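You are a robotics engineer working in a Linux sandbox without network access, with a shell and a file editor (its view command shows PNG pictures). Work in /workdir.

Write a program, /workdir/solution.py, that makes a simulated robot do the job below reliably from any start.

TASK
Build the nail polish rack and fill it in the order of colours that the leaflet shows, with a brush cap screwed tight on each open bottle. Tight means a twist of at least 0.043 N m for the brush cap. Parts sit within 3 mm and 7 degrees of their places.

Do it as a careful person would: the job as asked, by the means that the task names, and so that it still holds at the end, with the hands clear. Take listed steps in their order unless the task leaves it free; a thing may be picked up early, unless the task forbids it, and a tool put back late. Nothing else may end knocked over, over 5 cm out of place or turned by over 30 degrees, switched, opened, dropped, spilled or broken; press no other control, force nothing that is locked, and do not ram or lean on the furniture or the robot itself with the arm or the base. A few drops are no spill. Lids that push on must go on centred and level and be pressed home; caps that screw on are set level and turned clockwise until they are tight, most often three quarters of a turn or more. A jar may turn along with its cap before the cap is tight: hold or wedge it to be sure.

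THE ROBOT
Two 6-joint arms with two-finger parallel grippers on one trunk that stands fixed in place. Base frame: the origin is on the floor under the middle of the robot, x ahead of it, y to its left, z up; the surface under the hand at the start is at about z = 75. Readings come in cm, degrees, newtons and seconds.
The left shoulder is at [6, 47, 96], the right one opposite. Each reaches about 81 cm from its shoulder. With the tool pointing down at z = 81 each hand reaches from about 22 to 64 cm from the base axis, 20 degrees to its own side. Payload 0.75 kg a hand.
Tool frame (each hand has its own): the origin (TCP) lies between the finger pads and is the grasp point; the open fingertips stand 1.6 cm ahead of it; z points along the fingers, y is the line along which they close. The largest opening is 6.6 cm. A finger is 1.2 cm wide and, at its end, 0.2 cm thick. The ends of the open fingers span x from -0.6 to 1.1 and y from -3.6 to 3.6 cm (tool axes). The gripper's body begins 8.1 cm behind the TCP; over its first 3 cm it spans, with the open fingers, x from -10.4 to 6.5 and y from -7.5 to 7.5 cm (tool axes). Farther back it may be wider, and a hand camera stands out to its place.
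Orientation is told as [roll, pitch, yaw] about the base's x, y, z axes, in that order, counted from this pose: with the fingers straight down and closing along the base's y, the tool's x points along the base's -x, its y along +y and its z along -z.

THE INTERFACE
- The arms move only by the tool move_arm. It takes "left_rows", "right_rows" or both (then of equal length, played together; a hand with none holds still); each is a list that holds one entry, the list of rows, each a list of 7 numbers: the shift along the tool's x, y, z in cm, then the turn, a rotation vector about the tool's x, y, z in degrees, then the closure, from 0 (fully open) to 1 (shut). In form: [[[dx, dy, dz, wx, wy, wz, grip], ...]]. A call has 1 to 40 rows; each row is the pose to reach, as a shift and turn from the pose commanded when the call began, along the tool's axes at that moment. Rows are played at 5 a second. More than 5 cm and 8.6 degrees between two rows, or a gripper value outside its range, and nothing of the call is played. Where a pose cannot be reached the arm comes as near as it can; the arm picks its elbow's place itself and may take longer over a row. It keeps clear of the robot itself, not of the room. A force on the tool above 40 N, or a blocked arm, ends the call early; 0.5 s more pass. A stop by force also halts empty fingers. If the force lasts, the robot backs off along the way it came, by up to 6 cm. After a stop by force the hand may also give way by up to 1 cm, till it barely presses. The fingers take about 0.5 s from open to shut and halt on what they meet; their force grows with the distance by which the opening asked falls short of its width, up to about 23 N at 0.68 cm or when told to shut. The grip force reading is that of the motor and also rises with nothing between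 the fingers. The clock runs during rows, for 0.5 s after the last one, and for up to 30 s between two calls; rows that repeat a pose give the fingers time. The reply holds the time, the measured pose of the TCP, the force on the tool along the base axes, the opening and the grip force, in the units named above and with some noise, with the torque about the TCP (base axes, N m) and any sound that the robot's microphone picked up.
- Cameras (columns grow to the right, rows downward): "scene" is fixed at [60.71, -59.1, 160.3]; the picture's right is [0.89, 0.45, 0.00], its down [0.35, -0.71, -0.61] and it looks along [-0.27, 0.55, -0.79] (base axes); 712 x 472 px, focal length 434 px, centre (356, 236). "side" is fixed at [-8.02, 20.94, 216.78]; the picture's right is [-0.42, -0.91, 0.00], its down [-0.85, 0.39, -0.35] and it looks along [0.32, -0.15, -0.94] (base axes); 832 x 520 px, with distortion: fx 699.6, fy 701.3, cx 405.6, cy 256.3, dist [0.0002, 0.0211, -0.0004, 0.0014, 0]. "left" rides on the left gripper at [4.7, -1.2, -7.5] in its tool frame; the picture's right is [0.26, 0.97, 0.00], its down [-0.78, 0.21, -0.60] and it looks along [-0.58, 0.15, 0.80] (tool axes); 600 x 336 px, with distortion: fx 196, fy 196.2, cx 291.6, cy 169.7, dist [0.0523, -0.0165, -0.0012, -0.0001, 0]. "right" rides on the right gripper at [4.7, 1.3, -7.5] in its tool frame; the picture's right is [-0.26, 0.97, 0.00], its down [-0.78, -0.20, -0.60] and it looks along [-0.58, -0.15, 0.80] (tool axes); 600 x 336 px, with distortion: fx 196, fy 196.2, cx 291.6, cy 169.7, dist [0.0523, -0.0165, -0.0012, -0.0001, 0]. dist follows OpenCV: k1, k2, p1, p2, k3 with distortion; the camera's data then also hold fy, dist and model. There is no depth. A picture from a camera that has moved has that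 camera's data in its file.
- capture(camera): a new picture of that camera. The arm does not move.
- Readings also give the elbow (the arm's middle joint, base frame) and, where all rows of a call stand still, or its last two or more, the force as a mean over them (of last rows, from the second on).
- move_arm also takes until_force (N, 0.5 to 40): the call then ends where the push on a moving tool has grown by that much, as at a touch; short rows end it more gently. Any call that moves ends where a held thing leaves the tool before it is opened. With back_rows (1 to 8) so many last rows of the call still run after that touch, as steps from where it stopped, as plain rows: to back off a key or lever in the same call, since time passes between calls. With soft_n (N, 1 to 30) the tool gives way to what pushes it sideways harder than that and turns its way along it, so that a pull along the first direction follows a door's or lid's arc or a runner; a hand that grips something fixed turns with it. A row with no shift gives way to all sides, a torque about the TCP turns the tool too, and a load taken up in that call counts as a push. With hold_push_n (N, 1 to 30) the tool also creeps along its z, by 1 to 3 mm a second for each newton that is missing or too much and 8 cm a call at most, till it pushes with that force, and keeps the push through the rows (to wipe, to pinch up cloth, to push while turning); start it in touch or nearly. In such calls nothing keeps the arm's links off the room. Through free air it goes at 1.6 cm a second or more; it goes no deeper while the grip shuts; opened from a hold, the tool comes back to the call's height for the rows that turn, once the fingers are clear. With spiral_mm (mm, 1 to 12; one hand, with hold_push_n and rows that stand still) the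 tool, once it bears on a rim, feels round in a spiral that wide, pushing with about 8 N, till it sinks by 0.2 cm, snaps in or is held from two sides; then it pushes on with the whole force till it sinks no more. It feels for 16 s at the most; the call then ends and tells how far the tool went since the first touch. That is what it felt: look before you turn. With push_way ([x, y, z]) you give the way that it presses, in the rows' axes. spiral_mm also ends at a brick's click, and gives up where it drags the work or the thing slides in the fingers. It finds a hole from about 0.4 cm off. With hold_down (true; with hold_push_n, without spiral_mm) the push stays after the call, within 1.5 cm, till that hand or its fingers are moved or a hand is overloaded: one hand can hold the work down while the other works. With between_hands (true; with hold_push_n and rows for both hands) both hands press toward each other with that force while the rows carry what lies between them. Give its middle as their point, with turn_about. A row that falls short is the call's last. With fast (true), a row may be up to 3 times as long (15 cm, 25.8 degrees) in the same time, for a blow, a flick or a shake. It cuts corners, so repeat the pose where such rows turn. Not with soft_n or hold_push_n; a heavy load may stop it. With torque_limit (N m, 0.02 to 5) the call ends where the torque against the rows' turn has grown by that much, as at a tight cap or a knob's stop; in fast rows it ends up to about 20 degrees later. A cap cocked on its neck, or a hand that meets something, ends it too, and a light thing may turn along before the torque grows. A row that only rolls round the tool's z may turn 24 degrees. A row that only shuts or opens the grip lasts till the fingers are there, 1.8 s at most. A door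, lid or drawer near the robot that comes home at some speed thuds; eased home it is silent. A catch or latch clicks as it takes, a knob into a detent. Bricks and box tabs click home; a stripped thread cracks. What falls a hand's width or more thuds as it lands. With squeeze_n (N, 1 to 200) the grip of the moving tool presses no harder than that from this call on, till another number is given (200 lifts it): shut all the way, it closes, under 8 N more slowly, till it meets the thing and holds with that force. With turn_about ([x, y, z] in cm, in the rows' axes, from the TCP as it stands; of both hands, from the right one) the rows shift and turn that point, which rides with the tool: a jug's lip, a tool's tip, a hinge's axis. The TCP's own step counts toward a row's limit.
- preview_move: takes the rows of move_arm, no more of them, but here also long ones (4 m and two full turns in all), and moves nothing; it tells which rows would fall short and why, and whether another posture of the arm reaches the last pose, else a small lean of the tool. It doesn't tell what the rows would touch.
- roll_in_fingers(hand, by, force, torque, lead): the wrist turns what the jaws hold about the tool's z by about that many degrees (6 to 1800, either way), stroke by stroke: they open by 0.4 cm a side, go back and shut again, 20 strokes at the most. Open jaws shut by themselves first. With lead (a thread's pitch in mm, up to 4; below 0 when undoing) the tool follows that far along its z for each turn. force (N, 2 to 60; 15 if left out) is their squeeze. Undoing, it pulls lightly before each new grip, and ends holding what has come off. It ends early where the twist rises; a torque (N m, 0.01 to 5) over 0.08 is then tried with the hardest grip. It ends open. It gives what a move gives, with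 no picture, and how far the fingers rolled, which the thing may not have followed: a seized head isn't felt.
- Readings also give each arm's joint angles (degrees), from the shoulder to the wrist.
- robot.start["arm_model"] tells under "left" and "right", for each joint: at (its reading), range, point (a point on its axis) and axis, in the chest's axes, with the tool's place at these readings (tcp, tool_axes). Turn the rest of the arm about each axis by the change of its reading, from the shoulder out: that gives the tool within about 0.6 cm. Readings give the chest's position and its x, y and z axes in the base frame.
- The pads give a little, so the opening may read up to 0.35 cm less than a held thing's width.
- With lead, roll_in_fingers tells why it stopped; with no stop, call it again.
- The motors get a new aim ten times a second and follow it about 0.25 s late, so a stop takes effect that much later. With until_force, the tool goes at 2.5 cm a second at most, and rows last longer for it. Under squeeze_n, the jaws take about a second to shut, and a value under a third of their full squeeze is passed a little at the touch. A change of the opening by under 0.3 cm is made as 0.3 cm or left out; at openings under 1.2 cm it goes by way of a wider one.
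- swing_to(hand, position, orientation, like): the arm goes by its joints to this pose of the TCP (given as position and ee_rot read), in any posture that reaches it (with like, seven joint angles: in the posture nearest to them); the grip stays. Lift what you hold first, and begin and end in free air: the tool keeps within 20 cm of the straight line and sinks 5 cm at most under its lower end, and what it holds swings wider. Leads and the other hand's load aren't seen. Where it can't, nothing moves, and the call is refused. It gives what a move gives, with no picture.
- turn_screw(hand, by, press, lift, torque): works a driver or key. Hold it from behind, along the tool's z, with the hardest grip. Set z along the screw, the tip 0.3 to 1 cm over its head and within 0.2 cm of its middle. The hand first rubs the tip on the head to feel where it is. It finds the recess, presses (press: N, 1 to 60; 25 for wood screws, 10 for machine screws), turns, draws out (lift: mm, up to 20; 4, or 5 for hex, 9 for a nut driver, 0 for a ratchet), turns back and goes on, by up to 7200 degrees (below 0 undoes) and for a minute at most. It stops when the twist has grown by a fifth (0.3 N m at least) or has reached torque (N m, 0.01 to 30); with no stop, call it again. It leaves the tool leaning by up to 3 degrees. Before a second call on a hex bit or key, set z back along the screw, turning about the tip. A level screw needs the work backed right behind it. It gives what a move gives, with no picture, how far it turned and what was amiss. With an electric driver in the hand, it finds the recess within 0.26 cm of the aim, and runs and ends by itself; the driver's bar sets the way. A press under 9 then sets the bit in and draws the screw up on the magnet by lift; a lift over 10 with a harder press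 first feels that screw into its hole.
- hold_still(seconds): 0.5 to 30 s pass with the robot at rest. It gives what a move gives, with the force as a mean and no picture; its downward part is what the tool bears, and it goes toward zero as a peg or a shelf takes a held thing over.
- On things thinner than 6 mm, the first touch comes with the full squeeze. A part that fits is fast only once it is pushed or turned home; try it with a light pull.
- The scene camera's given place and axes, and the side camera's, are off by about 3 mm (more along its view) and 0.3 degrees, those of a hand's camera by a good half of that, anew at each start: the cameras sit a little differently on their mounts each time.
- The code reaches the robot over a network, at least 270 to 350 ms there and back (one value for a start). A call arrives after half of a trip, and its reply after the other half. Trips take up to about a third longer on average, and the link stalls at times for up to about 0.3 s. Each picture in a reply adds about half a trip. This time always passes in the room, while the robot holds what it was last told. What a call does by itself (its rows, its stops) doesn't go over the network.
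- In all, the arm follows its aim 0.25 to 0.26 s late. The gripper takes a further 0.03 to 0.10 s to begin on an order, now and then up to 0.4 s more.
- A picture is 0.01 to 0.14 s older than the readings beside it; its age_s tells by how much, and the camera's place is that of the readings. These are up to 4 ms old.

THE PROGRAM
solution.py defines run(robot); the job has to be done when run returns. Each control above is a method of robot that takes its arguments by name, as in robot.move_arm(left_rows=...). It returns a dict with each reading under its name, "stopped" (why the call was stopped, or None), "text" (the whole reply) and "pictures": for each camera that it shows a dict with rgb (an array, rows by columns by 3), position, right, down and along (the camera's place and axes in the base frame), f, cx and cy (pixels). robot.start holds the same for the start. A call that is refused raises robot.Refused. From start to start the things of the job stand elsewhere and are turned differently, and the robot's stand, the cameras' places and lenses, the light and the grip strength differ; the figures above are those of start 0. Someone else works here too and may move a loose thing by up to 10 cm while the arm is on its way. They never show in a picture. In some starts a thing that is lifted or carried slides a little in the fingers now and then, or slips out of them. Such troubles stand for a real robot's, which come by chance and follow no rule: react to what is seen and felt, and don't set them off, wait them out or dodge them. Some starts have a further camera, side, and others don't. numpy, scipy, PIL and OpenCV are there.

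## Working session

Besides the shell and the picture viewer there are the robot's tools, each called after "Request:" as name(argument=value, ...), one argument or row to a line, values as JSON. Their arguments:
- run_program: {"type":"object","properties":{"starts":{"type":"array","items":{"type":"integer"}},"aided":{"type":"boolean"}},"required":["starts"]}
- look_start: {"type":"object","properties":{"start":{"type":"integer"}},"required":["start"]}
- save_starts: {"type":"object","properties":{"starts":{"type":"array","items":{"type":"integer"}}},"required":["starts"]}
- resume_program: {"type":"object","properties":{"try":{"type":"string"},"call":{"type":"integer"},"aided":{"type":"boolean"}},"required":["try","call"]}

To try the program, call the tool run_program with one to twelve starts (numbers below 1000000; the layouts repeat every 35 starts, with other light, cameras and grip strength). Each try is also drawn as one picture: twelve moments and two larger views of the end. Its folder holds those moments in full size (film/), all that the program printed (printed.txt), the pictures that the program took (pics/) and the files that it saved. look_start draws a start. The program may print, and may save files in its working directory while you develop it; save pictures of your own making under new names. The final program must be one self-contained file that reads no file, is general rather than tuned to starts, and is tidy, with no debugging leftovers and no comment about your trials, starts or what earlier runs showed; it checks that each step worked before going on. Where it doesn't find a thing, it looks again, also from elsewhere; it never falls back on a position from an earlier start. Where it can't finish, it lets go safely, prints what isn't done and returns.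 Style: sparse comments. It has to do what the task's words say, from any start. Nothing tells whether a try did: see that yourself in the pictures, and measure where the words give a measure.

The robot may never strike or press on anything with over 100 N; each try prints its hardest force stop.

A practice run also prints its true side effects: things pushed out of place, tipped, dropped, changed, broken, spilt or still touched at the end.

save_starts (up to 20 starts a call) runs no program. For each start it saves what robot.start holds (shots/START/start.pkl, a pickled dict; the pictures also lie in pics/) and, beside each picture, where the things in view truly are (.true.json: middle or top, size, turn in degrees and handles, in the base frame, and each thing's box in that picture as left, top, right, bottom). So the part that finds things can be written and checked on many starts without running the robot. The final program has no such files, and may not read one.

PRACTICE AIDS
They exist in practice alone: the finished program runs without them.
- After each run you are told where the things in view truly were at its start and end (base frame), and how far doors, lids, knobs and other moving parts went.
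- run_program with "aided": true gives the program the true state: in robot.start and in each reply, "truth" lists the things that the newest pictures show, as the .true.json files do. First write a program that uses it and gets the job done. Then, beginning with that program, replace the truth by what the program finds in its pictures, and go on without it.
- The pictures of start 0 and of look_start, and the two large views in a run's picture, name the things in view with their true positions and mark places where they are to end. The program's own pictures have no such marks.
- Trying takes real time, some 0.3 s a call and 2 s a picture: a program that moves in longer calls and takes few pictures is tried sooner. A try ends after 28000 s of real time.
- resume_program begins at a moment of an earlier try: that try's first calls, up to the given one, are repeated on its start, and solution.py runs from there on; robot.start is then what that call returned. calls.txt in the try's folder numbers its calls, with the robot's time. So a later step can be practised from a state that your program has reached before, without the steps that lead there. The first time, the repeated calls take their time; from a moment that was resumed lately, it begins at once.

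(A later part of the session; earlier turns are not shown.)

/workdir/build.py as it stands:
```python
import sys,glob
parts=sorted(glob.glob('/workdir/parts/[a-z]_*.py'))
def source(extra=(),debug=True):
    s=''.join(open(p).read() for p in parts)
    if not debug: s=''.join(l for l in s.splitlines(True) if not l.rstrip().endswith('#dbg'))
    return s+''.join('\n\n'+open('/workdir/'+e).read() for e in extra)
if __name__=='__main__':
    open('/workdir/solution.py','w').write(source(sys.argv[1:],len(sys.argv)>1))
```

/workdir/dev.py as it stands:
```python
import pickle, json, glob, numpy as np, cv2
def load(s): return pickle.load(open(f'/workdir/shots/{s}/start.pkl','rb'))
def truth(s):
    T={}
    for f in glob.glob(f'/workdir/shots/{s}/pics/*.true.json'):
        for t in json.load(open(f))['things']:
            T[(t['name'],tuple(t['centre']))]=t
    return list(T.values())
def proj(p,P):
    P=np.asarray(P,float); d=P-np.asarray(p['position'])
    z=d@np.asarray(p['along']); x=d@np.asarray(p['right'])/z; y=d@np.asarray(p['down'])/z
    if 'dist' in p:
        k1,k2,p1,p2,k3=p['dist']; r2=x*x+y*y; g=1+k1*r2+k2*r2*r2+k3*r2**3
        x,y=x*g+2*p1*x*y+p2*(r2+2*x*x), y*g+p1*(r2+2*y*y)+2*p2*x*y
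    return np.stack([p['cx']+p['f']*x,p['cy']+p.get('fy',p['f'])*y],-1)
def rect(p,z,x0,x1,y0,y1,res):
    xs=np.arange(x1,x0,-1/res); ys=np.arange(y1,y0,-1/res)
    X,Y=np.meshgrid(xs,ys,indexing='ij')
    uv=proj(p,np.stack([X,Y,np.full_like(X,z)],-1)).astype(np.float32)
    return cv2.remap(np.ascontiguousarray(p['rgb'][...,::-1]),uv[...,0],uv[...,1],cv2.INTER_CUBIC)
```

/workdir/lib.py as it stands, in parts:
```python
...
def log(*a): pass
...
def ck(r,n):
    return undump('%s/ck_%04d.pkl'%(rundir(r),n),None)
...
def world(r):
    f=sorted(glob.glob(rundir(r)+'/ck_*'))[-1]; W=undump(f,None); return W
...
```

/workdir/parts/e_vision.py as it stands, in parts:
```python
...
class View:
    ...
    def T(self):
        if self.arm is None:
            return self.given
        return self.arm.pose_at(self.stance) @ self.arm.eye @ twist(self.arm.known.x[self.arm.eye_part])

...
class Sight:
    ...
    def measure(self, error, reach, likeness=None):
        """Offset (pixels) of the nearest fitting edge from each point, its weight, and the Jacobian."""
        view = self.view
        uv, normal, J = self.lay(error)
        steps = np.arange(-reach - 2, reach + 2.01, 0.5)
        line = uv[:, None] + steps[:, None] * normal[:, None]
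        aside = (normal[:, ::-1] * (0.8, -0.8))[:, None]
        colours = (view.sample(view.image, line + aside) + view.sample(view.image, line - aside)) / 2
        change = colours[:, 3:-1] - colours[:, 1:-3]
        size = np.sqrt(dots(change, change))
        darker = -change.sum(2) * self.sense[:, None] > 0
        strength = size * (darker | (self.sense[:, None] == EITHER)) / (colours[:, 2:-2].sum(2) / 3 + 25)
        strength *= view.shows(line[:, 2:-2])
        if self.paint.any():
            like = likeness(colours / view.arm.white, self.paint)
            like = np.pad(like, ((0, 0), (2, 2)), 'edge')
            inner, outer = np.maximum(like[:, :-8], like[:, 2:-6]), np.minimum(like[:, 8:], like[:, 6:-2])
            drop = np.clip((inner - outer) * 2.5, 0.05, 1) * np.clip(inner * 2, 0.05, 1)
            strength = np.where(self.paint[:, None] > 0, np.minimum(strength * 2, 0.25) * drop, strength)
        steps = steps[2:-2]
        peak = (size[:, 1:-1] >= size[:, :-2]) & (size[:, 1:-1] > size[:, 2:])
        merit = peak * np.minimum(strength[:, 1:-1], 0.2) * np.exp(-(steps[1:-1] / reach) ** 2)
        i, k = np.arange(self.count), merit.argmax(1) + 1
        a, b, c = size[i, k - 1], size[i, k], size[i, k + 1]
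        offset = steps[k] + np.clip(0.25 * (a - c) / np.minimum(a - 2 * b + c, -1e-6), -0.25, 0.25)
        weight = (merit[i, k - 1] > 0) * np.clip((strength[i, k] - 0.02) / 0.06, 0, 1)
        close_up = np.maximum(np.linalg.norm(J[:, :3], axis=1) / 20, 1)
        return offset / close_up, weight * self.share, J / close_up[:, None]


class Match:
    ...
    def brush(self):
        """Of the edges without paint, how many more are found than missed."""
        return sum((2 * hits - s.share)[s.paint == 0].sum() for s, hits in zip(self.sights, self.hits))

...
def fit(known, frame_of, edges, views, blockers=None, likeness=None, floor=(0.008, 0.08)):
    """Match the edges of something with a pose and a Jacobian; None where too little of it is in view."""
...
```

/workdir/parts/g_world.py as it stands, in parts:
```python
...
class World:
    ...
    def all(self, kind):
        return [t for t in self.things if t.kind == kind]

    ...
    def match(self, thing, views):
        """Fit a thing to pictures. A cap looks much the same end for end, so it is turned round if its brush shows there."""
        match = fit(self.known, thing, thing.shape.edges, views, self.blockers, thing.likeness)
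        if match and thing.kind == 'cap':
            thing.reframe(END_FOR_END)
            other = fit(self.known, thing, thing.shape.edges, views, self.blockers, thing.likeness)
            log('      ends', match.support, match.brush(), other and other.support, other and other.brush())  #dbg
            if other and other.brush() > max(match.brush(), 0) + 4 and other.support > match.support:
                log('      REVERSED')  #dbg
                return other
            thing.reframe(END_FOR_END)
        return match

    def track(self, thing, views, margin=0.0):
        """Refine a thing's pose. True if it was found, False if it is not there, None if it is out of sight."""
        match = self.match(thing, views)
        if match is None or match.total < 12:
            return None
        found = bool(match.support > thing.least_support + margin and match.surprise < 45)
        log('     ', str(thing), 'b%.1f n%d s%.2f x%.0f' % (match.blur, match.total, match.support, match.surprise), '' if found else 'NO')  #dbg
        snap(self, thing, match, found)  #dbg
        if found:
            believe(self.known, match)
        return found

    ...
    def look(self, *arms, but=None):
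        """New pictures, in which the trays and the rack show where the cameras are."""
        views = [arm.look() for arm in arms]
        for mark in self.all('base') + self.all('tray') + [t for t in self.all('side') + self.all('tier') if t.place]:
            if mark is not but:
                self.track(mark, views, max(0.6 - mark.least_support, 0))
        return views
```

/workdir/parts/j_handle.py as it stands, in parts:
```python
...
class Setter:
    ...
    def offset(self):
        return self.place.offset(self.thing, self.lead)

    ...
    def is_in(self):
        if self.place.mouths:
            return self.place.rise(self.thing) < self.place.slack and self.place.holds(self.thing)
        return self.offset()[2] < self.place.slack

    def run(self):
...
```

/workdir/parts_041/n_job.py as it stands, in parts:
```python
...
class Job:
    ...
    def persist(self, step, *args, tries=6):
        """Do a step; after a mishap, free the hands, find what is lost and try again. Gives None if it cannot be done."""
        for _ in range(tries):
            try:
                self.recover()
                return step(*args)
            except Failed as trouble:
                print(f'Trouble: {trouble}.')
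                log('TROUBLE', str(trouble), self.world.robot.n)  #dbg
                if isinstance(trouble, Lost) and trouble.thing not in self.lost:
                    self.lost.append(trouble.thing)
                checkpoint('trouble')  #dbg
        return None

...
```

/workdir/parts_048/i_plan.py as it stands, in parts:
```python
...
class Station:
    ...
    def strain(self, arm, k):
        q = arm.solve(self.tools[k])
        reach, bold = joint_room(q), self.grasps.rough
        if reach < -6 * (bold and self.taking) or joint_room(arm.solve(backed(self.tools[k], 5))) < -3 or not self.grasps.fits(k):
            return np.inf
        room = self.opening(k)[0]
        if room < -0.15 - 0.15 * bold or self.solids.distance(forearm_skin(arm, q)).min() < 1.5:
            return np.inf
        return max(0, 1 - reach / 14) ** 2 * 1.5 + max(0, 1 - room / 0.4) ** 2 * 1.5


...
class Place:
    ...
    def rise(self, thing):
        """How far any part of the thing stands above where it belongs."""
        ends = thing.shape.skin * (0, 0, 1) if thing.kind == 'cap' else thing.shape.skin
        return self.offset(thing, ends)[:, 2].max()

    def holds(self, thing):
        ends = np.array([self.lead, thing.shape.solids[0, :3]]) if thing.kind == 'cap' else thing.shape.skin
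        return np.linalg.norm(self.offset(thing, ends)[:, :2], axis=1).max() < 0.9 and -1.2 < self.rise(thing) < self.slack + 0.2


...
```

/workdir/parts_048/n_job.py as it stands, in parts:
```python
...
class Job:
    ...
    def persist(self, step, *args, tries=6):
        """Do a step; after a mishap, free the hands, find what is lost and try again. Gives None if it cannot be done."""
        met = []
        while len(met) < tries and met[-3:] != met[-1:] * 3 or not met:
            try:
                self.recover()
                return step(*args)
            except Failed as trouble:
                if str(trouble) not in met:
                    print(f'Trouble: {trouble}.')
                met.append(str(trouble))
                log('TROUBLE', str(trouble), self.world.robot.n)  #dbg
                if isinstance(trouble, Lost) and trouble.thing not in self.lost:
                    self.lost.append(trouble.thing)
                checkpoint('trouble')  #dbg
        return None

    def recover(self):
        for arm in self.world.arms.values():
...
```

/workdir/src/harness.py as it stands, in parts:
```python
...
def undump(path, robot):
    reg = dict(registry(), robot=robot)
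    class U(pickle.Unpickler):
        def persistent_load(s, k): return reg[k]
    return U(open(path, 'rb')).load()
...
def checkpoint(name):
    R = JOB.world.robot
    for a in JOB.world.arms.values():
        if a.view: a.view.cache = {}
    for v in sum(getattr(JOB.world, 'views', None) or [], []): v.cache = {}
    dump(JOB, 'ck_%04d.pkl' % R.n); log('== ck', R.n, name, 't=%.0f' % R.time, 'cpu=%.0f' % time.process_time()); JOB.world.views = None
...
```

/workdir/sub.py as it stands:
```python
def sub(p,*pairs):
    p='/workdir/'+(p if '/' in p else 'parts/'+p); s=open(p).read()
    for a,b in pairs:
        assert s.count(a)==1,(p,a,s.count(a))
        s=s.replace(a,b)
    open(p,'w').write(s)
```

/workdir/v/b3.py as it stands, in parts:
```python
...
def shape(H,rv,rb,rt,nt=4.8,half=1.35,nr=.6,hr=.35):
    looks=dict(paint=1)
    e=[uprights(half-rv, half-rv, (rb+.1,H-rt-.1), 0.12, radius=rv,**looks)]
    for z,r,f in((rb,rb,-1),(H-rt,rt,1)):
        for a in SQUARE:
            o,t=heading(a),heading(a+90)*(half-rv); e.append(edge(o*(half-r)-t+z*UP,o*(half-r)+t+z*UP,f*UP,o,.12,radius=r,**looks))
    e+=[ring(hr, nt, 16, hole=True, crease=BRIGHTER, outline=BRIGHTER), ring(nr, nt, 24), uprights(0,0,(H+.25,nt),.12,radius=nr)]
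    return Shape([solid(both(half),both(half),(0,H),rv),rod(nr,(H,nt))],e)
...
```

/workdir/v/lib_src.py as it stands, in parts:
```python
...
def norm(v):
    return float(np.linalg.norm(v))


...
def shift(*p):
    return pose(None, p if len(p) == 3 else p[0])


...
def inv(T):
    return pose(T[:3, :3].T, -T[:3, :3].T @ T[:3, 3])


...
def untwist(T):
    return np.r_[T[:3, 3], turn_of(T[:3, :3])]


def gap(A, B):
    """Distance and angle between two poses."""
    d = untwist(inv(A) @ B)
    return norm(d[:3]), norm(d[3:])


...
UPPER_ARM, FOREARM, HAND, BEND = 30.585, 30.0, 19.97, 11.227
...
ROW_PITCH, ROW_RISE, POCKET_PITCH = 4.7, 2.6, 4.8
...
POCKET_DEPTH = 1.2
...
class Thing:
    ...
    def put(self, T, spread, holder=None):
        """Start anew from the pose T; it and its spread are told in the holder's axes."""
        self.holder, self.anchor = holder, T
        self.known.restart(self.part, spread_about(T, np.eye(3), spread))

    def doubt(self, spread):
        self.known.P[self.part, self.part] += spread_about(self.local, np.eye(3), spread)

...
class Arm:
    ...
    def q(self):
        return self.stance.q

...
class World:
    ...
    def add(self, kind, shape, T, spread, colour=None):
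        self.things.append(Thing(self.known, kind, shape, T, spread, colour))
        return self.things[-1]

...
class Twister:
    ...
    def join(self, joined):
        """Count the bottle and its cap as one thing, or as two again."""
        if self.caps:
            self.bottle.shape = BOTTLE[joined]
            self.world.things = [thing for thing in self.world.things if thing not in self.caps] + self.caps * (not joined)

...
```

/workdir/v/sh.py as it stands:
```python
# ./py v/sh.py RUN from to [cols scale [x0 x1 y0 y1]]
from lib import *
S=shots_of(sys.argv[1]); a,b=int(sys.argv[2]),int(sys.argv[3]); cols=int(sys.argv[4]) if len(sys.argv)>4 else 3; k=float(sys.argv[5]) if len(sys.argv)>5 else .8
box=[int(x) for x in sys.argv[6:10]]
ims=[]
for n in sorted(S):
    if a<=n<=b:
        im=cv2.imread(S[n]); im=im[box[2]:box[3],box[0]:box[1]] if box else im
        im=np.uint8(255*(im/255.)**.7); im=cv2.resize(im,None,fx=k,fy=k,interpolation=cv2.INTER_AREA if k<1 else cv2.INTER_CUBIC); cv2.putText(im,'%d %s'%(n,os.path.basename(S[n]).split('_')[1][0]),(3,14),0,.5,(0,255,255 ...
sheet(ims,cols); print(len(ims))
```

```bash
cd /workdir; cat > v/r4.py <<'EOF'
from lib import *
import re
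R=[]
for d in sorted(glob.glob('runs/%s_*'%sys.argv[1])):
    hov=0; leg=None; pr=0; up=0; last=None
    for l in open(d+'/log.txt'):
        if l.startswith('LEG'): leg=l.split(); hov=pr=0; up=0; last=None; fin='True' in l
        elif l.startswith('hover'): hov+=1; last=None
        elif l.startswith('press'):
            pr+=1; z=float(re.search(r'\[([^\]]*)\]',l)[1].split()[2])
            if last is not None: up=max(up,z-last)
            last=z
        elif l.startswith('== ck') and leg and ('carried' in l or 'trouble' in l):
            if hov and fin:
                J=undump('%s/ck_%04d.pkl'%(d,int(l.split()[2])),None); a=J.world.arms['left' if 'left' in leg else 'right']
                R.append((a.q[2]-BEND,a.q[4],hov,pr,up,'trouble' in l,d[-2:],l.split()[2],' '.join(leg[1:3])))
            leg=None
R.sort()
A=np.array([r[:6] for r in R],float)
for lo,hi in ((0,22),(22,30),(30,40),(40,55),(55,180)):
    m=(A[:,0]>=lo)&(A[:,0]<hi); print(lo,hi,m.sum(),'attempts %.2f presses %.1f up %.2f trouble %.2f'%tuple(A[m,2:].mean(0)))
for r in R:
    if r[5] or r[2]>2 or r[4]>.2: print('bend %.0f pitch %.0f hov %d pr %d up %.2f'%r[:5],*r[5:])
EOF
./py v/r4.py 048
```

```text
0 22 7 attempts 1.00 presses 4.1 up 0.19 trouble 0.29
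22 30 27 attempts 1.30 presses 4.3 up 0.02 trouble 0.07
30 40 35 attempts 1.17 presses 4.1 up 0.02 trouble 0.09
40 55 62 attempts 1.19 presses 4.3 up 0.01 trouble 0.05
55 180 96 attempts 1.11 presses 4.0 up 0.00 trouble 0.03
bend 10 pitch 85 hov 1 pr 4 up 0.69 True 35 534 purple bottle
bend 18 pitch 78 hov 1 pr 6 up 0.43 True 44 380 purple bottle
bend 21 pitch 64 hov 1 pr 5 up 0.24 False 46 524 yellow bottle
bend 23 pitch 68 hov 4 pr 13 up 0.02 True 35 439 brown bottle
bend 24 pitch 79 hov 2 pr 8 up 0.25 False 35 586 purple bottle
bend 24 pitch 73 hov 4 pr 12 up 0.08 True 44 457 purple bottle
bend 30 pitch 78 hov 1 pr 4 up 0.24 False 43 226 tier left
bend 32 pitch 61 hov 4 pr 12 up 0.06 True 35 355 brown bottle
bend 35 pitch 96 hov 3 pr 9 up 0.36 True 40 658 orange bottle
bend 38 pitch 81 hov 1 pr 2 up 0.00 True 38 555 yellow bottle
bend 43 pitch 67 hov 4 pr 12 up 0.05 True 44 623 green bottle
bend 47 pitch 61 hov 4 pr 12 up 0.05 True 44 729 yellow bottle
bend 50 pitch 74 hov 1 pr 3 up 0.08 True 41 625 red bottle
bend 52 pitch 81 hov 3 pr 14 up 0.02 False 37 604 orange bottle
bend 56 pitch 76 hov 1 pr 3 up 0.00 True 42 440 blue bottle
bend 75 pitch 62 hov 4 pr 17 up 0.06 True 46 1122 pink bottle
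bend 88 pitch 54 hov 4 pr 21 up 0.02 True 43 430 teal bottle
bend 103 pitch 39 hov 3 pr 9 up 0.00 False 43 137 side right
```

```bash
cd /workdir; ./lc 048_start35 "LEG brown" 50 "^near|^at grasp|^press" | cut -c1-170 | head -36; ./lc 048_start43 "LEG teal" 45 "^near|^at grasp" | cut -c1-150 | head -36
```

```text
LEG brown right .95 .95 True w 2.70 tilts 29.31 30.44 [.6 4.5 .39 3.9 ] [44.98 -23.36 77.35] .76| brown b1.4 n87 s0.90 x3 | brown b1.2 n87 s0.84 x2 | brown b2.4 n61 s0.90
in hand [.04 -.02 -.04 -.8 -1.06 -.65] [.03 .02 .03 .23 .74 .56] 2.62| brown b0.8 n59 s0.74 x2 | brown b0.8 n59 s0.77 x0 
hover [-.01 -.01 2. ] [.04 .04 .05 .21 .59 .45]| brown b1.4 n59 s0.94 x0 
sunk [.19 -.39 1.23] .61 1.25| brown b0.8 n102 s0.83 x6 
hover [-.09 -.03 2.09] [.03 .02 .02 .17 .4 .38]| brown b1.4 n104 s0.78 x4 
sunk [.14 -.27 1.19] 1.03 1.22| brown b0.8 n92 s0.71 x1 
hover [-.05 .14 2.14] [.03 .02 .03 .17 .48 .4 ]| brown b1.4 n91 s0.85 x2 
sunk [.55 .08 1.21] .93 1.24| brown b0.8 n91 s0.77 x2 
hover [.05 .07 2.26] [.03 .03 .03 .18 .51 .39]| brown b1.4 n91 s0.81 x3 
sunk [.19 -.24 1.23] .92 1.25
TROUBLE the tier does not take the brown 355
== ck 355 trouble t=763| brown b0.8 n61 s0.85 x3 | brown b0.8 n60 s0.85 x0 
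hover [-.26 .21 .86] [.03 .02 .03 .17 .59 .36]| brown b1.4 n61 s0.82 x0 
sunk [-.27 .39 .02] .50 .03| brown b2.4 n87 s0.85 x8 
LEG brown right .92 .92 True w 2.70 tilts 27.05 30.59 [.6 4.5 .39 3.9 ] [46.23 -18.92 77.27] 3.02| brown b1.3 n87 s0.75 x2 | brown b1.2 n87 s0.72 x4 | brown b2.4 n60 s0.8
in hand [-.18 -.06 -.18 -1.51 -2.59 -.77] [.03 .02 .03 .25 .78 .65] 2.62| brown b0.8 n57 s0.86 x2 | brown b0.8 n57 s0.82 x0 
hover [.07 .04 2.21] [.03 .02 .03 .18 .52 .46]| brown b1.4 n57 s0.93 x0 
sunk [-.06 -.2 1.16] .46 1.17| brown b0.8 n100 s0.81 x7 
hover [.02 -.19 1.88] [.02 .02 .02 .16 .38 .42]| brown b1.4 n100 s0.84 x8 
sunk [.26 -.03 1.2 ] 1.07 1.23| brown b0.8 n113 s0.85 x2 
hover [.15 .14 3.02] [.02 .02 .02 .15 .36 .42]| brown b1.4 n115 s0.88 x1 
sunk [-.03 .06 1.22] .32 1.23| brown b0.8 n110 s0.88 x3 
hover [.13 .02 2.37] [.02 .02 .02 .15 .37 .45]

LEG teal right 2.01 2.01 True w 2.70 tilts 35.97 30.27 [.34 4.5 .39 3.9 ] [21.17 -24.06 77.02] 19.38| teal b1.5 n88 s0.81 x1 | teal b1.2 n87 s0.92 x3 
in hand [-.08 -.02 -.05 -.18 .32 -.19] [.03 .02 .03 .3 .81 .87] 2.61| teal b0.8 n51 s0.55 x8 | teal b0.8 n50 s0.56 x7 
hover [-.03 .09 2.23] [.03 .02 .03 .23 .92 .56]
press .70 0 .00 [-.07 .21 1.21] F [-1. 3. 9.] w 2.60
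press 1.01 1.50 .20 [-.15 -.11 .77] F [-4. -10. 1.] w 2.60
press .37 1.00 .00 [-.28 -.14 .33] F [2. 2. 5.] w 2.60
press -.07 1.00 .00 [-.23 -.03 .32] F [. 1. 9.] w 2.60
press -.08 3.00 .15 [-.28 .11 .3 ] F [-2. -6. 10.] w 2.60
press -.10 5.00 .15 [-.29 .23 .31] F [-1. -6. 12.] w 2.60| teal b1.4 n38 s0.51 x2 
sunk [-.24 .13 .36] 1.57 .40| teal b0.9 n87 s0.59 x16 
hover [-.05 -.12 1.95] [.03 .02 .03 .23 .54 .55]
press .70 0 .00 [.12 .28 1.35] F [-1. 1. 10.] w 2.60
press 1.15 1.50 .20 [.07 .09 1.35] F [-1. -1. 7.] w 2.60
press 1.15 2.50 .20 [-.3 -.15 .58] F [1. 1. 3.] w 2.60
press .18 1.00 .00 [-.31 -.11 .31] F [-. 2. 7.] w 2.60
press -.09 1.00 .00 [-.34 -.04 .29] F [. 2. 10.] w 2.60
press -.11 3.00 .15 [-.31 .09 .28] F [-. -4. 9.] w 2.60
press -.12 5.00 .15 [-.33 .15 .26] F [1. -2. 14.] w 2.60| teal b1.4 n61 s0.61 x5 
sunk [-.28 .14 .31] 1.83 .34| teal b0.8 n92 s0.67 x7 
hover [.11 .16 2.17] [.03 .02 .02 .24 .63 .59]
press .70 0 .00 [-.14 -.03 .68] F [1. 2. 4.] w 2.60
press .28 1.00 .00 [-.25 -.05 .28] F [-. -1. 5.] w 2.60
press -.12 1.00 .00 [-.27 .1 .29] F [. 1. 10.] w 2.60
press -.11 3.00 .15 [-.3 .35 .31] F [-. -5. 10.] w 2.60
press -.09 5.00 .15 [-.28 .33 .28] F [. -5. 13.] w 2.60| teal b1.3 n66 s0.62 x4 
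sunk [-.27 .2 .24] 3.76 .34| teal b0.8 n87 s0.68 x3 
hover [.05 .11 2.08] [.03 .02 .02 .23 .59 .6 ]
press .70 0 .00 [.24 .22 1.17] F [-1. 2. 10.] w 2.60
press .97 1.50 .20 [.22 .08 1.17] F [-2. -5. 8.] w 2.60
press .97 2.50 .20 [.12 .12 1.15] F [1. 2. 11.] w 2.60| teal b1.3 n80 s0.74 x1 
sunk [.05 .12 1.15] 1.34 1.19
TROUBLE the tier does not take the teal 430
== ck 430 trouble t=880
```

```bash
cd /workdir; ./lc 048_start35 "LEG brown" 150 "^at grasp" | grep -E "^(near|press|sunk|TROU|LEG|hover)" | cut -d'|' -f1 | cut -c1-60 | sed 's/ w 2.*//' | head -84 | paste - - - - - - | sed 's/\t/ /g; s/press/p/g' | cut -c1-260
```

```text
LEG brown right .95 .95 True hover [-.01 -.01 2. ] [.04 .04 .05 .21 .59 .45] near [.02 .07 1.47] p .70 0 .00 [.26 .09 1.17] F [8. 8. 10.] p .97 1.50 .20 [.05 .13 1.19] F [-9. -14. 2.] p .99 2.50 .20 [.19 -.4 1.19] F [8. 12. -2.]
sunk [.19 -.39 1.23] .61 1.25 hover [-.09 -.03 2.09] [.03 .02 .02 .17 .4 .38] near [.02 .01 1.48] p .70 0 .00 [.25 .09 1.2 ] F [8. 10. 12.] p 1.00 1.50 .20 [.02 .11 1.22] F [-12. -16. 2.] p 1.02 2.50 .20 [.16 -.25 1.16] F [5. 6. -3.]
sunk [.14 -.27 1.19] 1.03 1.22 hover [-.05 .14 2.14] [.03 .02 .03 .17 .48 .4 ] near [.02 .16 1.41] p .70 0 .00 [.36 .22 1.22] F [6. 7. 9.] p 1.02 1.50 .20 [-.15 -.02 1.27] F [9. 12. -1.] p 1.07 2.50 .20 [.53 .1 1.26] F [2. 3. 7.]
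sunk [.55 .08 1.21] .93 1.24 hover [.05 .07 2.26] [.03 .03 .03 .18 .51 .39] near [. -.1 1.67] p .70 0 .00 [.15 .02 1.22] F [6. 6. 9.] p 1.02 1.50 .20 [-.11 -.2 1.2 ] F [. . 1.] p 1.00 2.50 .20 [.29 -.15 1.26] F [-11. -15. 3.]
sunk [.19 -.24 1.23] .92 1.25 TROUBLE the tier does not take the brown 355 hover [-.26 .21 .86] [.03 .02 .03 .17 .59 .36] p .46 .00 .00 [-.26 .32 .54] F [-1. -2. 4.] p .14 .00 .00 [-.22 .42 .27] F [-1. -2. 3.] p -.13 .00 .00 [-.25 .44 -.01] F [-2. -3. 5.]
sunk [-.27 .39 .02] .50 .03 LEG brown right .92 .92 True hover [.07 .04 2.21] [.03 .02 .03 .18 .52 .46] near [-.15 -.14 1.25] p .70 0 .00 [.11 -.08 1.12] F [4. 4. 10.] p .92 1.50 .20 [.14 .05 1.13] F [-3. -5. 5.]
p .93 2.50 .20 [-.07 -.21 1.12] F [-9. -9. -2.] sunk [-.06 -.2 1.16] .46 1.17 hover [.02 -.19 1.88] [.02 .02 .02 .16 .38 .42] near [-.03 -.03 1.69] p .70 0 .00 [.23 .01 1.2 ] F [9. 11. 10.] p 1.00 1.50 .20 [.09 -.11 1.22] F [5. 6. 7.]
p 1.02 2.50 .20 [.32 .06 1.2 ] F [1. 3. 6.] sunk [.26 -.03 1.2 ] 1.07 1.23 hover [.15 .14 3.02] [.02 .02 .02 .15 .36 .42] near [-.05 .13 1.6 ] p .70 0 .00 [.17 .11 1.19] F [-7. -11. 8.] p .99 1.50 .20 [.02 .19 1.2 ] F [-7. -9. 6.]
p 1.00 2.50 .20 [.07 .08 1.21] F [-13. -16. 6.] sunk [-.03 .06 1.22] .32 1.23 hover [.13 .02 2.37] [.02 .02 .02 .15 .37 .45] near [-.02 -.21 1.36] p .70 0 .00 [.17 -.11 1.22] F [9. 10. 11.] p 1.02 1.50 .20 [-.15 -.21 .56] F [-10. -16. -2.]
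p .16 1.00 .00 [-.01 -.17 .39] F [16. 25. -2.] p -.01 1.00 .00 [.03 -.16 .03] F [-11. -14. 1.] sunk [.08 -.1 .45] .14 .45 TROUBLE the tier does not take the brown 439 hover [-.03 .1 .88] [.03 .02 .03 .17 .55 .45] p .48 .00 .00 [-.13 .09 .52] F [-7. -5. 4.]
p .12 .00 .00 [-.01 .16 .3 ] F [3. . 4.] p -.10 .00 .00 [-.17 .16 -.03] F [-6. -4. 6.] sunk [-.15 .16 -.02] .82 -.00 LEG brown right .96 .96 True hover [-.23 .18 2.41] [.03 .03 .04 .39 .43 .4 ] near [-. -.08 1.26]
p .70 0 .00 [.12 -.01 1. ] F [2. 2. 3.] p .80 1.50 .20 [-.19 -.18 .49] F [-9. -11. -1.] p .09 1.00 .00 [-.23 -.17 .41] F [14. 19. -1.] p .01 3.00 .15 [-.21 -.36 -.22] F [-1. -. 6.] sunk [-.22 -.29 -.16] 1.23 -.13 LEG pink right .57 .57 True
hover [. .06 1.9 ] [.04 .03 .04 .39 .39 .41] near [.05 .16 1.4 ] p .70 0 .00 [.07 .07 1. ] F [9. 14. -2.] p .80 1.50 .20 [.09 -.25 .48] F [2. 2. 4.] p .08 1.00 .00 [.1 -.24 .13] F [12. 23. -2.] p -.15 1.00 .00 [.24 -.21 -.16] F [5. 11. 10.]
sunk [.21 -.02 .06] .81 .08 LEG purple right .33 .33 True hover [.12 .07 1.93] [.02 .03 .04 .52 .19 .51] near [.04 .01 1.34] p .70 0 .00 [.01 -.04 .64] F [-8. -17. -2.] p .24 1.00 .00 [.18 .27 1.33] F [10. 23. 4.]
```

```bash
cd /workdir; cat > v/sn.py <<'EOF'
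# ./py v/sn.py RUN:from:to:kind ...  -> montage of snaps
import cv2,numpy as np,sys,glob,os
ims=[]
for a in sys.argv[1:]:
    r,lo,hi,kind=a.split(':'); d=sorted(glob.glob('/workdir/runs/%s*'%r))[0]; seen=set()
    for f in sorted(glob.glob(d+'/snap/*_%s_*'%kind)):
        n=int(os.path.basename(f)[:4])
        if int(lo)<=n<=int(hi) and n not in seen:
            seen.add(n); i=cv2.imread(f); ims+=[cv2.resize(i[:,k:k+320],(240,240),interpolation=cv2.INTER_AREA) for k in range(0,i.shape[1],320)]
ims=ims[:28]; print(len(ims)); ims+=[0*ims[0]]*(-len(ims)%7)
cv2.imwrite('/workdir/v/a.png',np.vstack([np.hstack(ims[k:k+7]) for k in range(0,len(ims),7)]))
EOF
./py v/sn.py 048_start37:345:357:bottle 048_start41:612:625:bottle 048_start40:335:344:bottle 048_start40:562:571:bottle
```

```text
25
```

View /workdir/v/a.png

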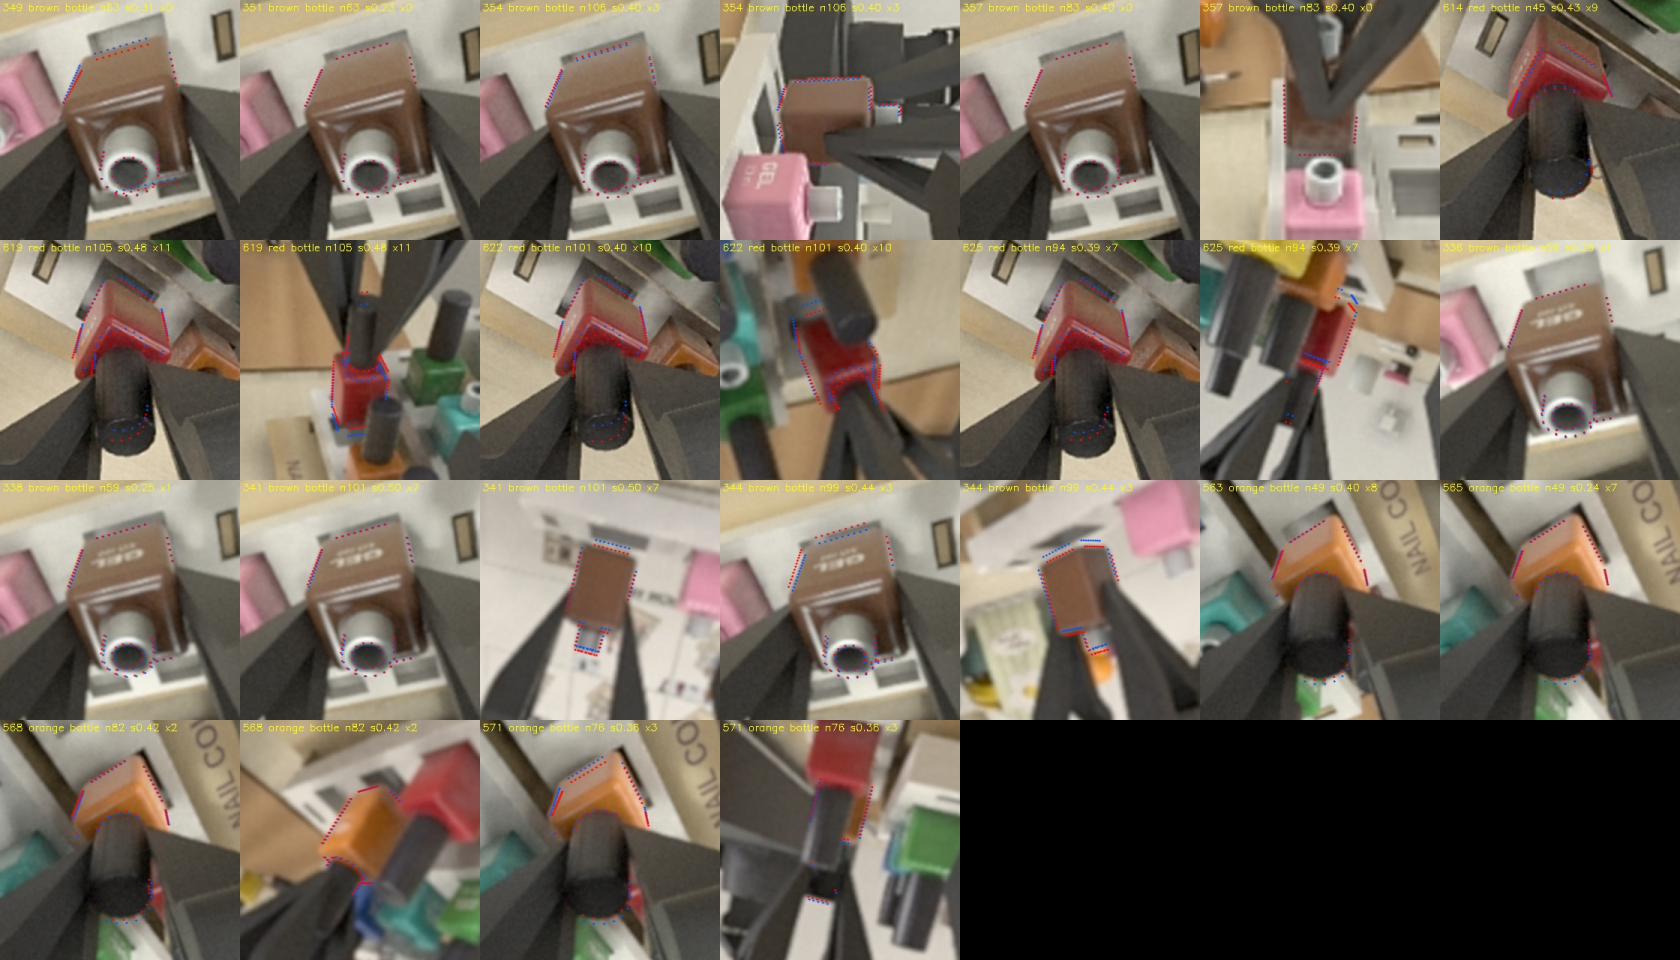

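```bash
cd /workdir; cat > /tmp/e5.py <<'EOF'
from sub import sub
sub('e_vision.py',("        if self.paint.any():\n","        if likeness and self.paint.any():\n"))
sub('g_world.py',
('''        """Fit a thing to pictures. A cap looks much the same end for end, so it is turned round if its brush shows there."""
        match = fit(self.known, thing, thing.shape.edges, views, self.blockers, thing.likeness)
        if match and thing.kind == 'cap':
''','''        match = fit(self.known, thing, thing.shape.edges, views, self.blockers, thing.likeness)
        if match and thing.kind == 'bottle' and match.support < 0.6 and match.blur < 2:
            # Seen at a slant, the glass mirrors the table and loses its colour.
            plain = fit(self.known, thing, thing.shape.edges, views, self.blockers)
            log('      plain', match.support, plain.support)  #dbg
            plain.support -= 0.15
            return max(match, plain, key=lambda m: m.support)
        if match and thing.kind == 'cap':
            # A cap looks much the same end for end, but for its brush.
'''),
('''    def track(self, thing, views, margin=0.0):''','''    def track(self, thing, views, margin=0.0, fewest=12):'''),
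('match.total < 12:\n            return None','match.total < fewest:\n            return None'),
('''        for mark in self.all('base') + self.all('tray') + [t for t in self.all('side') + self.all('tier') if t.place]:
            if mark is not but:
                self.track(mark, views, max(0.6 - mark.least_support, 0))
        return views
''','''        marks = self.all('base') + self.all('tray') + [t for t in self.all('side') + self.all('tier') if t.place]
        missed = [m for m in marks if m is not but and self.track(m, views, max(0.6 - m.least_support, 0)) is False]
        self.follow_rack([mark for mark in missed if mark.kind == 'tier'], views)
        return views

    def follow_rack(self, tiers, views):
        """Where tiers are not found, the whole rack may have been pushed."""
        before = self.known.P.copy()
        self.all('base')[0].doubt((0.4, 0.4, 0, 0, 0, 2))
        if not any([self.track(tier, views, 0.03, 60) for tier in tiers]):
            self.known.P[:] = before
        elif True: log('RACK FOLLOWED')  #dbg
'''))
EOF
PYTHONPATH=. python3 /tmp/e5.py
cat > v/r5.py <<'EOF'
from lib import *
import lib
lib.log=lambda *a:print('   ',*[('%.2f'%x if isinstance(x,float) else x) for x in a])
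for r,n in (('048_start37',357),('048_start41',625),('048_start40',344),('048_start40',571),('048_start38',555),('048_start42',440),('048_start42',528)):
    J=ck(r,n); W=J.world; print(r,n)
    a=[a for a in W.arms.values() if a.held]
    t=a[0].held if a else J.lost[0]; vs=[x.view for x in W.arms.values() if x.view.stance is x.stance or gap(x.view.T,x.T@x.eye)[0]<.5]
    for v in vs: v.stance=v.arm.stance
    for V in [[v] for v in vs]+[vs]*(len(vs)>1):
        x,P=W.known.x.copy(),W.known.P.copy(); W.track(t,V); W.known.x[:]=x; W.known.P[:]=P
for r,n in (('048_start44',380),('048_start44',567),('048_start44',623),('048_start44',729)):
    J=ck(r,n); W=J.world; print(r,n); b=W.all('base')[0]; T=b.T
    vs=[x.view for x in W.arms.values() if gap(x.view.T,x.T@x.eye)[0]<3]
    for v in vs: v.stance=v.arm.stance if gap(v.T,v.arm.T@v.arm.eye)[0]<.1 else v.stance
    W.follow_rack([t for t in W.all('tier') if W.track(t,vs) is False],vs); print('moved',untwist(inv(T)@b.T))
EOF
./py v/r5.py | awk '/^ /{printf "|%s",$0; next}{printf "\n%s",$0}' | sed -E 's/  +/ /g'
```

```text
048_start37 357| brown bottle b0.6 n19 s0.77 x0 | plain 0.29 0.73| brown bottle b1.7 n63 s0.58 x2 | plain 0.40 0.75| brown bottle b1.7 n83 s0.60 x3 
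048_start41 625| plain 0.38 0.64| red bottle b1.3 n33 s0.49 x1 NO| plain 0.31 0.74| red bottle b1.4 n60 s0.59 x5 | plain 0.39 0.63| red bottle b1.4 n94 s0.48 x3 NO
048_start40 344| brown bottle b0.7 n40 s0.65 x9 | plain 0.27 0.76| brown bottle b1.5 n59 s0.61 x1 | plain 0.46 0.76| brown bottle b1.5 n99 s0.61 x8 
048_start40 571| plain 0.51 0.85| orange bottle b0.5 n27 s0.70 x2 | plain 0.24 0.72| orange bottle b1.3 n49 s0.57 x3 | plain 0.39 0.75| orange bottle b1.3 n76 s0.60 x3 
048_start38 555| yellow bottle b2.6 n79 s0.49 x10 NO
048_start42 440| blue bottle b3.0 n72 s0.48 x3 NO
048_start42 528| plain 0.49 0.64| yellow bottle b1.8 n111 s0.49 x2 NO
048_start44 380| tier b1.3 n142 s0.23 x6 NO| tier b1.5 n121 s0.36 x5 NO| tier b7.6 n142 s0.77 x5 | tier b1.9 n98 s0.78 x1 | RACK FOLLOWED
moved [-0.04 -0.59 -0. 0. -0. 2. ]
048_start44 567| tier b0.5 n165 s0.84 x2 | tier b0.3 n77 s0.44 x32 NO| tier b0.4 n116 s0.50 x24 NO| tier b4.0 n77 s0.90 x2 | tier b0.5 n105 s0.97 x5 | RACK FOLLOWED
moved [-0.04 -0.4 0. -0. -0. 1.84]
048_start44 623| tier b0.9 n130 s0.93 x2 
moved [-0. -0. -0. 0. 0. 0.]
048_start44 729| tier b1.1 n80 s0.85 x3 | tier b0.8 n52 s0.43 x1 NO| tier b0.9 n55 s0.75 x2 
moved [-0. -0. 0. 0. 0. 0.]
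```

```bash
cd /workdir; sed -i 's/match.support < 0.6 and match.blur < 2:/match.support < 0.6 and match.blur < 3.5:/' parts/g_world.py
cat > v/r6.py <<'EOF'
from lib import *
import lib,re
L_=[]; lib.log=lambda *a:L_.append(a)
F=[];R=[]
for d in sorted(glob.glob('runs/048_*')):
    for l in open(d+'/log.txt'):
        if l.startswith('== ck') and 'carried' in l and 'bottle' in l:
            J=undump('%s/ck_%04d.pkl'%(d,int(l.split()[2])),None); W=J.world
            b=[t for t in W.all('bottle') if t.colour in l][0]
            if not b.place: continue
            v=min((a.view for a in W.arms.values()),key=lambda v:norm(v.T[:3,3]-b.at)); x,P,A,H=W.known.x.copy(),W.known.P.copy(),b.anchor,b.holder
            b.doubt((.1,.1,.1,1.5,1.5,1)); m=fit(W.known,b,b.shape.edges,[v],W.blockers); m2=fit(W.known,b,b.shape.edges,[v],W.blockers,b.likeness)
            if m: R.append((m.support,m2.support,m.total))
            for tier in W.all('tier'):
                for k in (-1,0,1):
                    T=shift(k*POCKET_PITCH,0,.8-POCKET_DEPTH)
                    if min(norm(t.at-(tier.T@T)[:3,3]) for t in W.all('bottle'))>2:
                        b.put(T,(.1,.1,.1,1.5,1.5,1),tier); m=fit(W.known,b,b.shape.edges,[v],W.blockers); b.anchor,b.holder=A,H; W.known.x[:]=x; W.known.P[:]=P
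                        if m and m.total>12: F.append((m.support,m.total))
F=np.array(F);R=np.array(R); print(len(F),'false pct',np.percentile(F[:,0],[50,90,97,99,100]),'n>40',np.percentile(F[F[:,1]>40,0],[50,90,97,99,100])); print('true plain',np.percentile(R[:,0],[1,5,25,50]),'painted',np.percentile(R[:,1],[1,5,25,50]))
EOF
./py v/r6.py
```

```text
290 false pct [0.39 0.6  0.79 0.93 0.94] n>40 [0.37 0.52 0.57 0.59 0.59]
true plain [0.28 0.36 0.61 0.74] painted [0.02 0.13 0.47 0.63]
```

```bash
cd /workdir; cat > /tmp/e6.py <<'EOF'
from sub import sub
sub('g_world.py',("match.support < 0.6 and match.blur < 3.5:","match.support < 0.6 and match.blur < 3.5 and match.total > 40:"))
sub('j_handle.py',
('''        if self.place.mouths:
            return self.place.rise(self.thing) < self.place.slack and self.place.holds(self.thing)
        return self.offset()[2] < self.place.slack
''','''        """A bottle drops the last bit by itself."""
        if self.place.mouths:
            return self.place.holds(self.thing, 0.3 * (self.thing.kind == 'bottle'))
        return self.offset()[2] < self.place.slack
'''))
sub('i_plan.py',
('''    def holds(self, thing):''','''    def holds(self, thing, leeway=0.2):'''),
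('self.rise(thing) < self.slack + 0.2','self.rise(thing) < self.slack + leeway'),
('''        return max(0, 1 - reach / 14) ** 2 * 1.5 + max(0, 1 - room / 0.4) ** 2 * 1.5
''','''        # A stretched arm is clumsy.
        stretch = max(0, (44 + BEND - q[2]) / 15) ** 2 * (1 if self.goal and self.goal.mouths else 0.3)
        return max(0, 1 - reach / 14) ** 2 * 1.5 + max(0, 1 - room / 0.4) ** 2 * 1.5 + stretch
'''))
sub('n_job.py',
('''        while len(met) < tries and met[-3:] != met[-1:] * 3 or not met:
            try:''','''        for _ in range(tries):
            try:'''),
('''                checkpoint('trouble')  #dbg
''','''                checkpoint('trouble')  #dbg
                if met[-3:] == met[-1:] * 3:
                    break
'''))
EOF
PYTHONPATH=. python3 /tmp/e6.py; for s in 45; do ./lc 048_start$s "site" 40 "^near|^press" | cut -c1-200 | head -34; done
```

```text
site 55.20 2.46 (array([31.57, -1.06]), 80.0, 'left', [])
at grasp [.16 -.12 .49] F [-9. 13. 9.] w 1.97
missed [.16 .12 .49 -.52 .4 -.26] 1.47 .00
TROUBLE the base is not between the fingers 82
== ck 82 trouble t=190
site 54.45 2.49 (array([30.57, -2.06]), 80.0, 'right', [])
at grasp [.07 -.03 .03] F [1. -1. 4.] w 1.90
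dragged [.2 -.34 . ] -1.92
== ck 105 dragged t=245
site -.37 -.37 None
LEG side left .23 .23 True w .60 tilts 14.97 15.00 [.6 2.4 .6 1.8] [33.35 14.77 76.21] .17
at grasp [.02 .06 -.03] F [1. -2. 4.] w 2.45
in hand [.1 .01 .05 .34 1.26 .03] [.02 .05 .06 .75 .22 .27] .48
hover [-.14 .21 1.49] [.02 .03 .04 .27 .16 .15]
sunk [-. -.14 .13] .18 .13
END side [-.02 -.07 .04] .14 
== ck 134 carried side t=297
LEG side left .00 .00 True w .60 tilts .05 .02 [.6 2.4 .6 1.8] [48.57 15.25 76.21] .05
at grasp [-.07 .04 -.08] F [3. -4. 3.] w 2.38
in hand [.01 -. -.08 -.09 -.28 -. ] [.02 .04 .1 1.99 .22 .31] .48
TROUBLE the base is not where it was 151
== ck 151 trouble t=333
hover [-.05 -.02 1.6 ] [.02 .03 .04 .19 .14 .15]
sunk [.13 -.12 .96] .50 1.00
hover [.06 .11 1.86] [.02 .03 .03 .17 .14 .16]
sunk [.14 -.1 .99] .28 1.02
hover [-.05 .14 1.88] [.02 .04 .03 .25 .13 .14]
sunk [.02 . .97] .72 1.04
hover [-.01 .03 1.95] [.02 .04 .03 .23 .13 .13]
sunk [.01 -.2 .96] .94 1.03
hover [.03 -.06 1.92] [.02 .04 .03 .24 .14 .13]
sunk [-.14 -.12 .95] .77 .98
hover [-.06 -.07 1.96] [.02 .03 .03 .22 .13 .12]
```

```bash
cd /workdir; ./lc 048_start45 "side does not come" 14 "^near|^press|^at gr" | cut -c1-200 | head -12; sed -n '/== ck 134/,/== ck 151/p' runs/048_start45/log.txt | tail -12 | cut -c1-80;  ./py v/sn.py 048_start45:149:151:base 048_start45:155:185:side 048_start45:155:200:tray
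```

```text
TROUBLE the side does not come to rest 229
== ck 229 trouble t=494
hover [-.21 .08 1.82] [.02 .03 .03 .23 .14 .15]
sunk [.2 -.16 .92] .30 .93
hover [-.09 .03 1.8 ] [.02 .03 .03 .23 .14 .18]
sunk [.1 -.13 .96] .38 .98
hover [-.04 -. 1.94] [.02 .04 .03 .3 .14 .17]
sunk [.05 -.31 1. ] .84 1.01
hover [.04 .15 1.88] [.02 .04 .04 .33 .14 .18]
sunk [. .41 -.07] 1.06 -.06
LEG side left .00 .00 True w .60 tilts .34 .04 [.6 2.4 .6 1.8] [33.42 14.79 76.13] .34
at grasp [-0.07  0.04 -0.08] F [ 3. -4.  3.] w 2.38
      tray b0.8 n16 s0.94 x1 
      side b2.3 n36 s0.92 x1 
in hand [ 0.01 -0.   -0.08 -0.09 -0.28 -0.  ] [0.02 0.04 0.1  1.99 0.22 0.31] 0.
      side b1.7 n17 s1.00 x0 
      base b0.9 n52 s0.89 x3 
      side b0.8 n34 s1.00 x0 
      side b1.0 n37 s0.86 x1 
      base b0.7 n129 s0.37 x1 NO
      base b10.6 n129 s0.38 x1 NO
TROUBLE the base is not where it was 151
== ck 151 trouble t=333 cpu=24
2
```

```bash
cd /workdir; ls runs/048_start45/snap | awk -F_ '$1>=140 && $1<=260' | tr '\n' ' '; python3 - <<'EOF'
import cv2,glob
cv2.imwrite('/workdir/v/b.png',cv2.imread(sorted(glob.glob('/workdir/runs/048_start45/snap/0151_base*'))[0]))
EOF
./py v/sh.py 048_start45 147 172 4 0.68; python3 - <<'EOF'
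import cv2,numpy as np
a,b=cv2.imread('/workdir/v/a.png'),cv2.imread('/workdir/v/b.png'); b=cv2.copyMakeBorder(b,0,0,0,a.shape[1]-b.shape[1],0); cv2.imwrite('/workdir/v/a.png',np.vstack([b,a[:690]]))
EOF
```

```text
0151_base_0_37.jpg 0151_base_0_38.jpg 9
```

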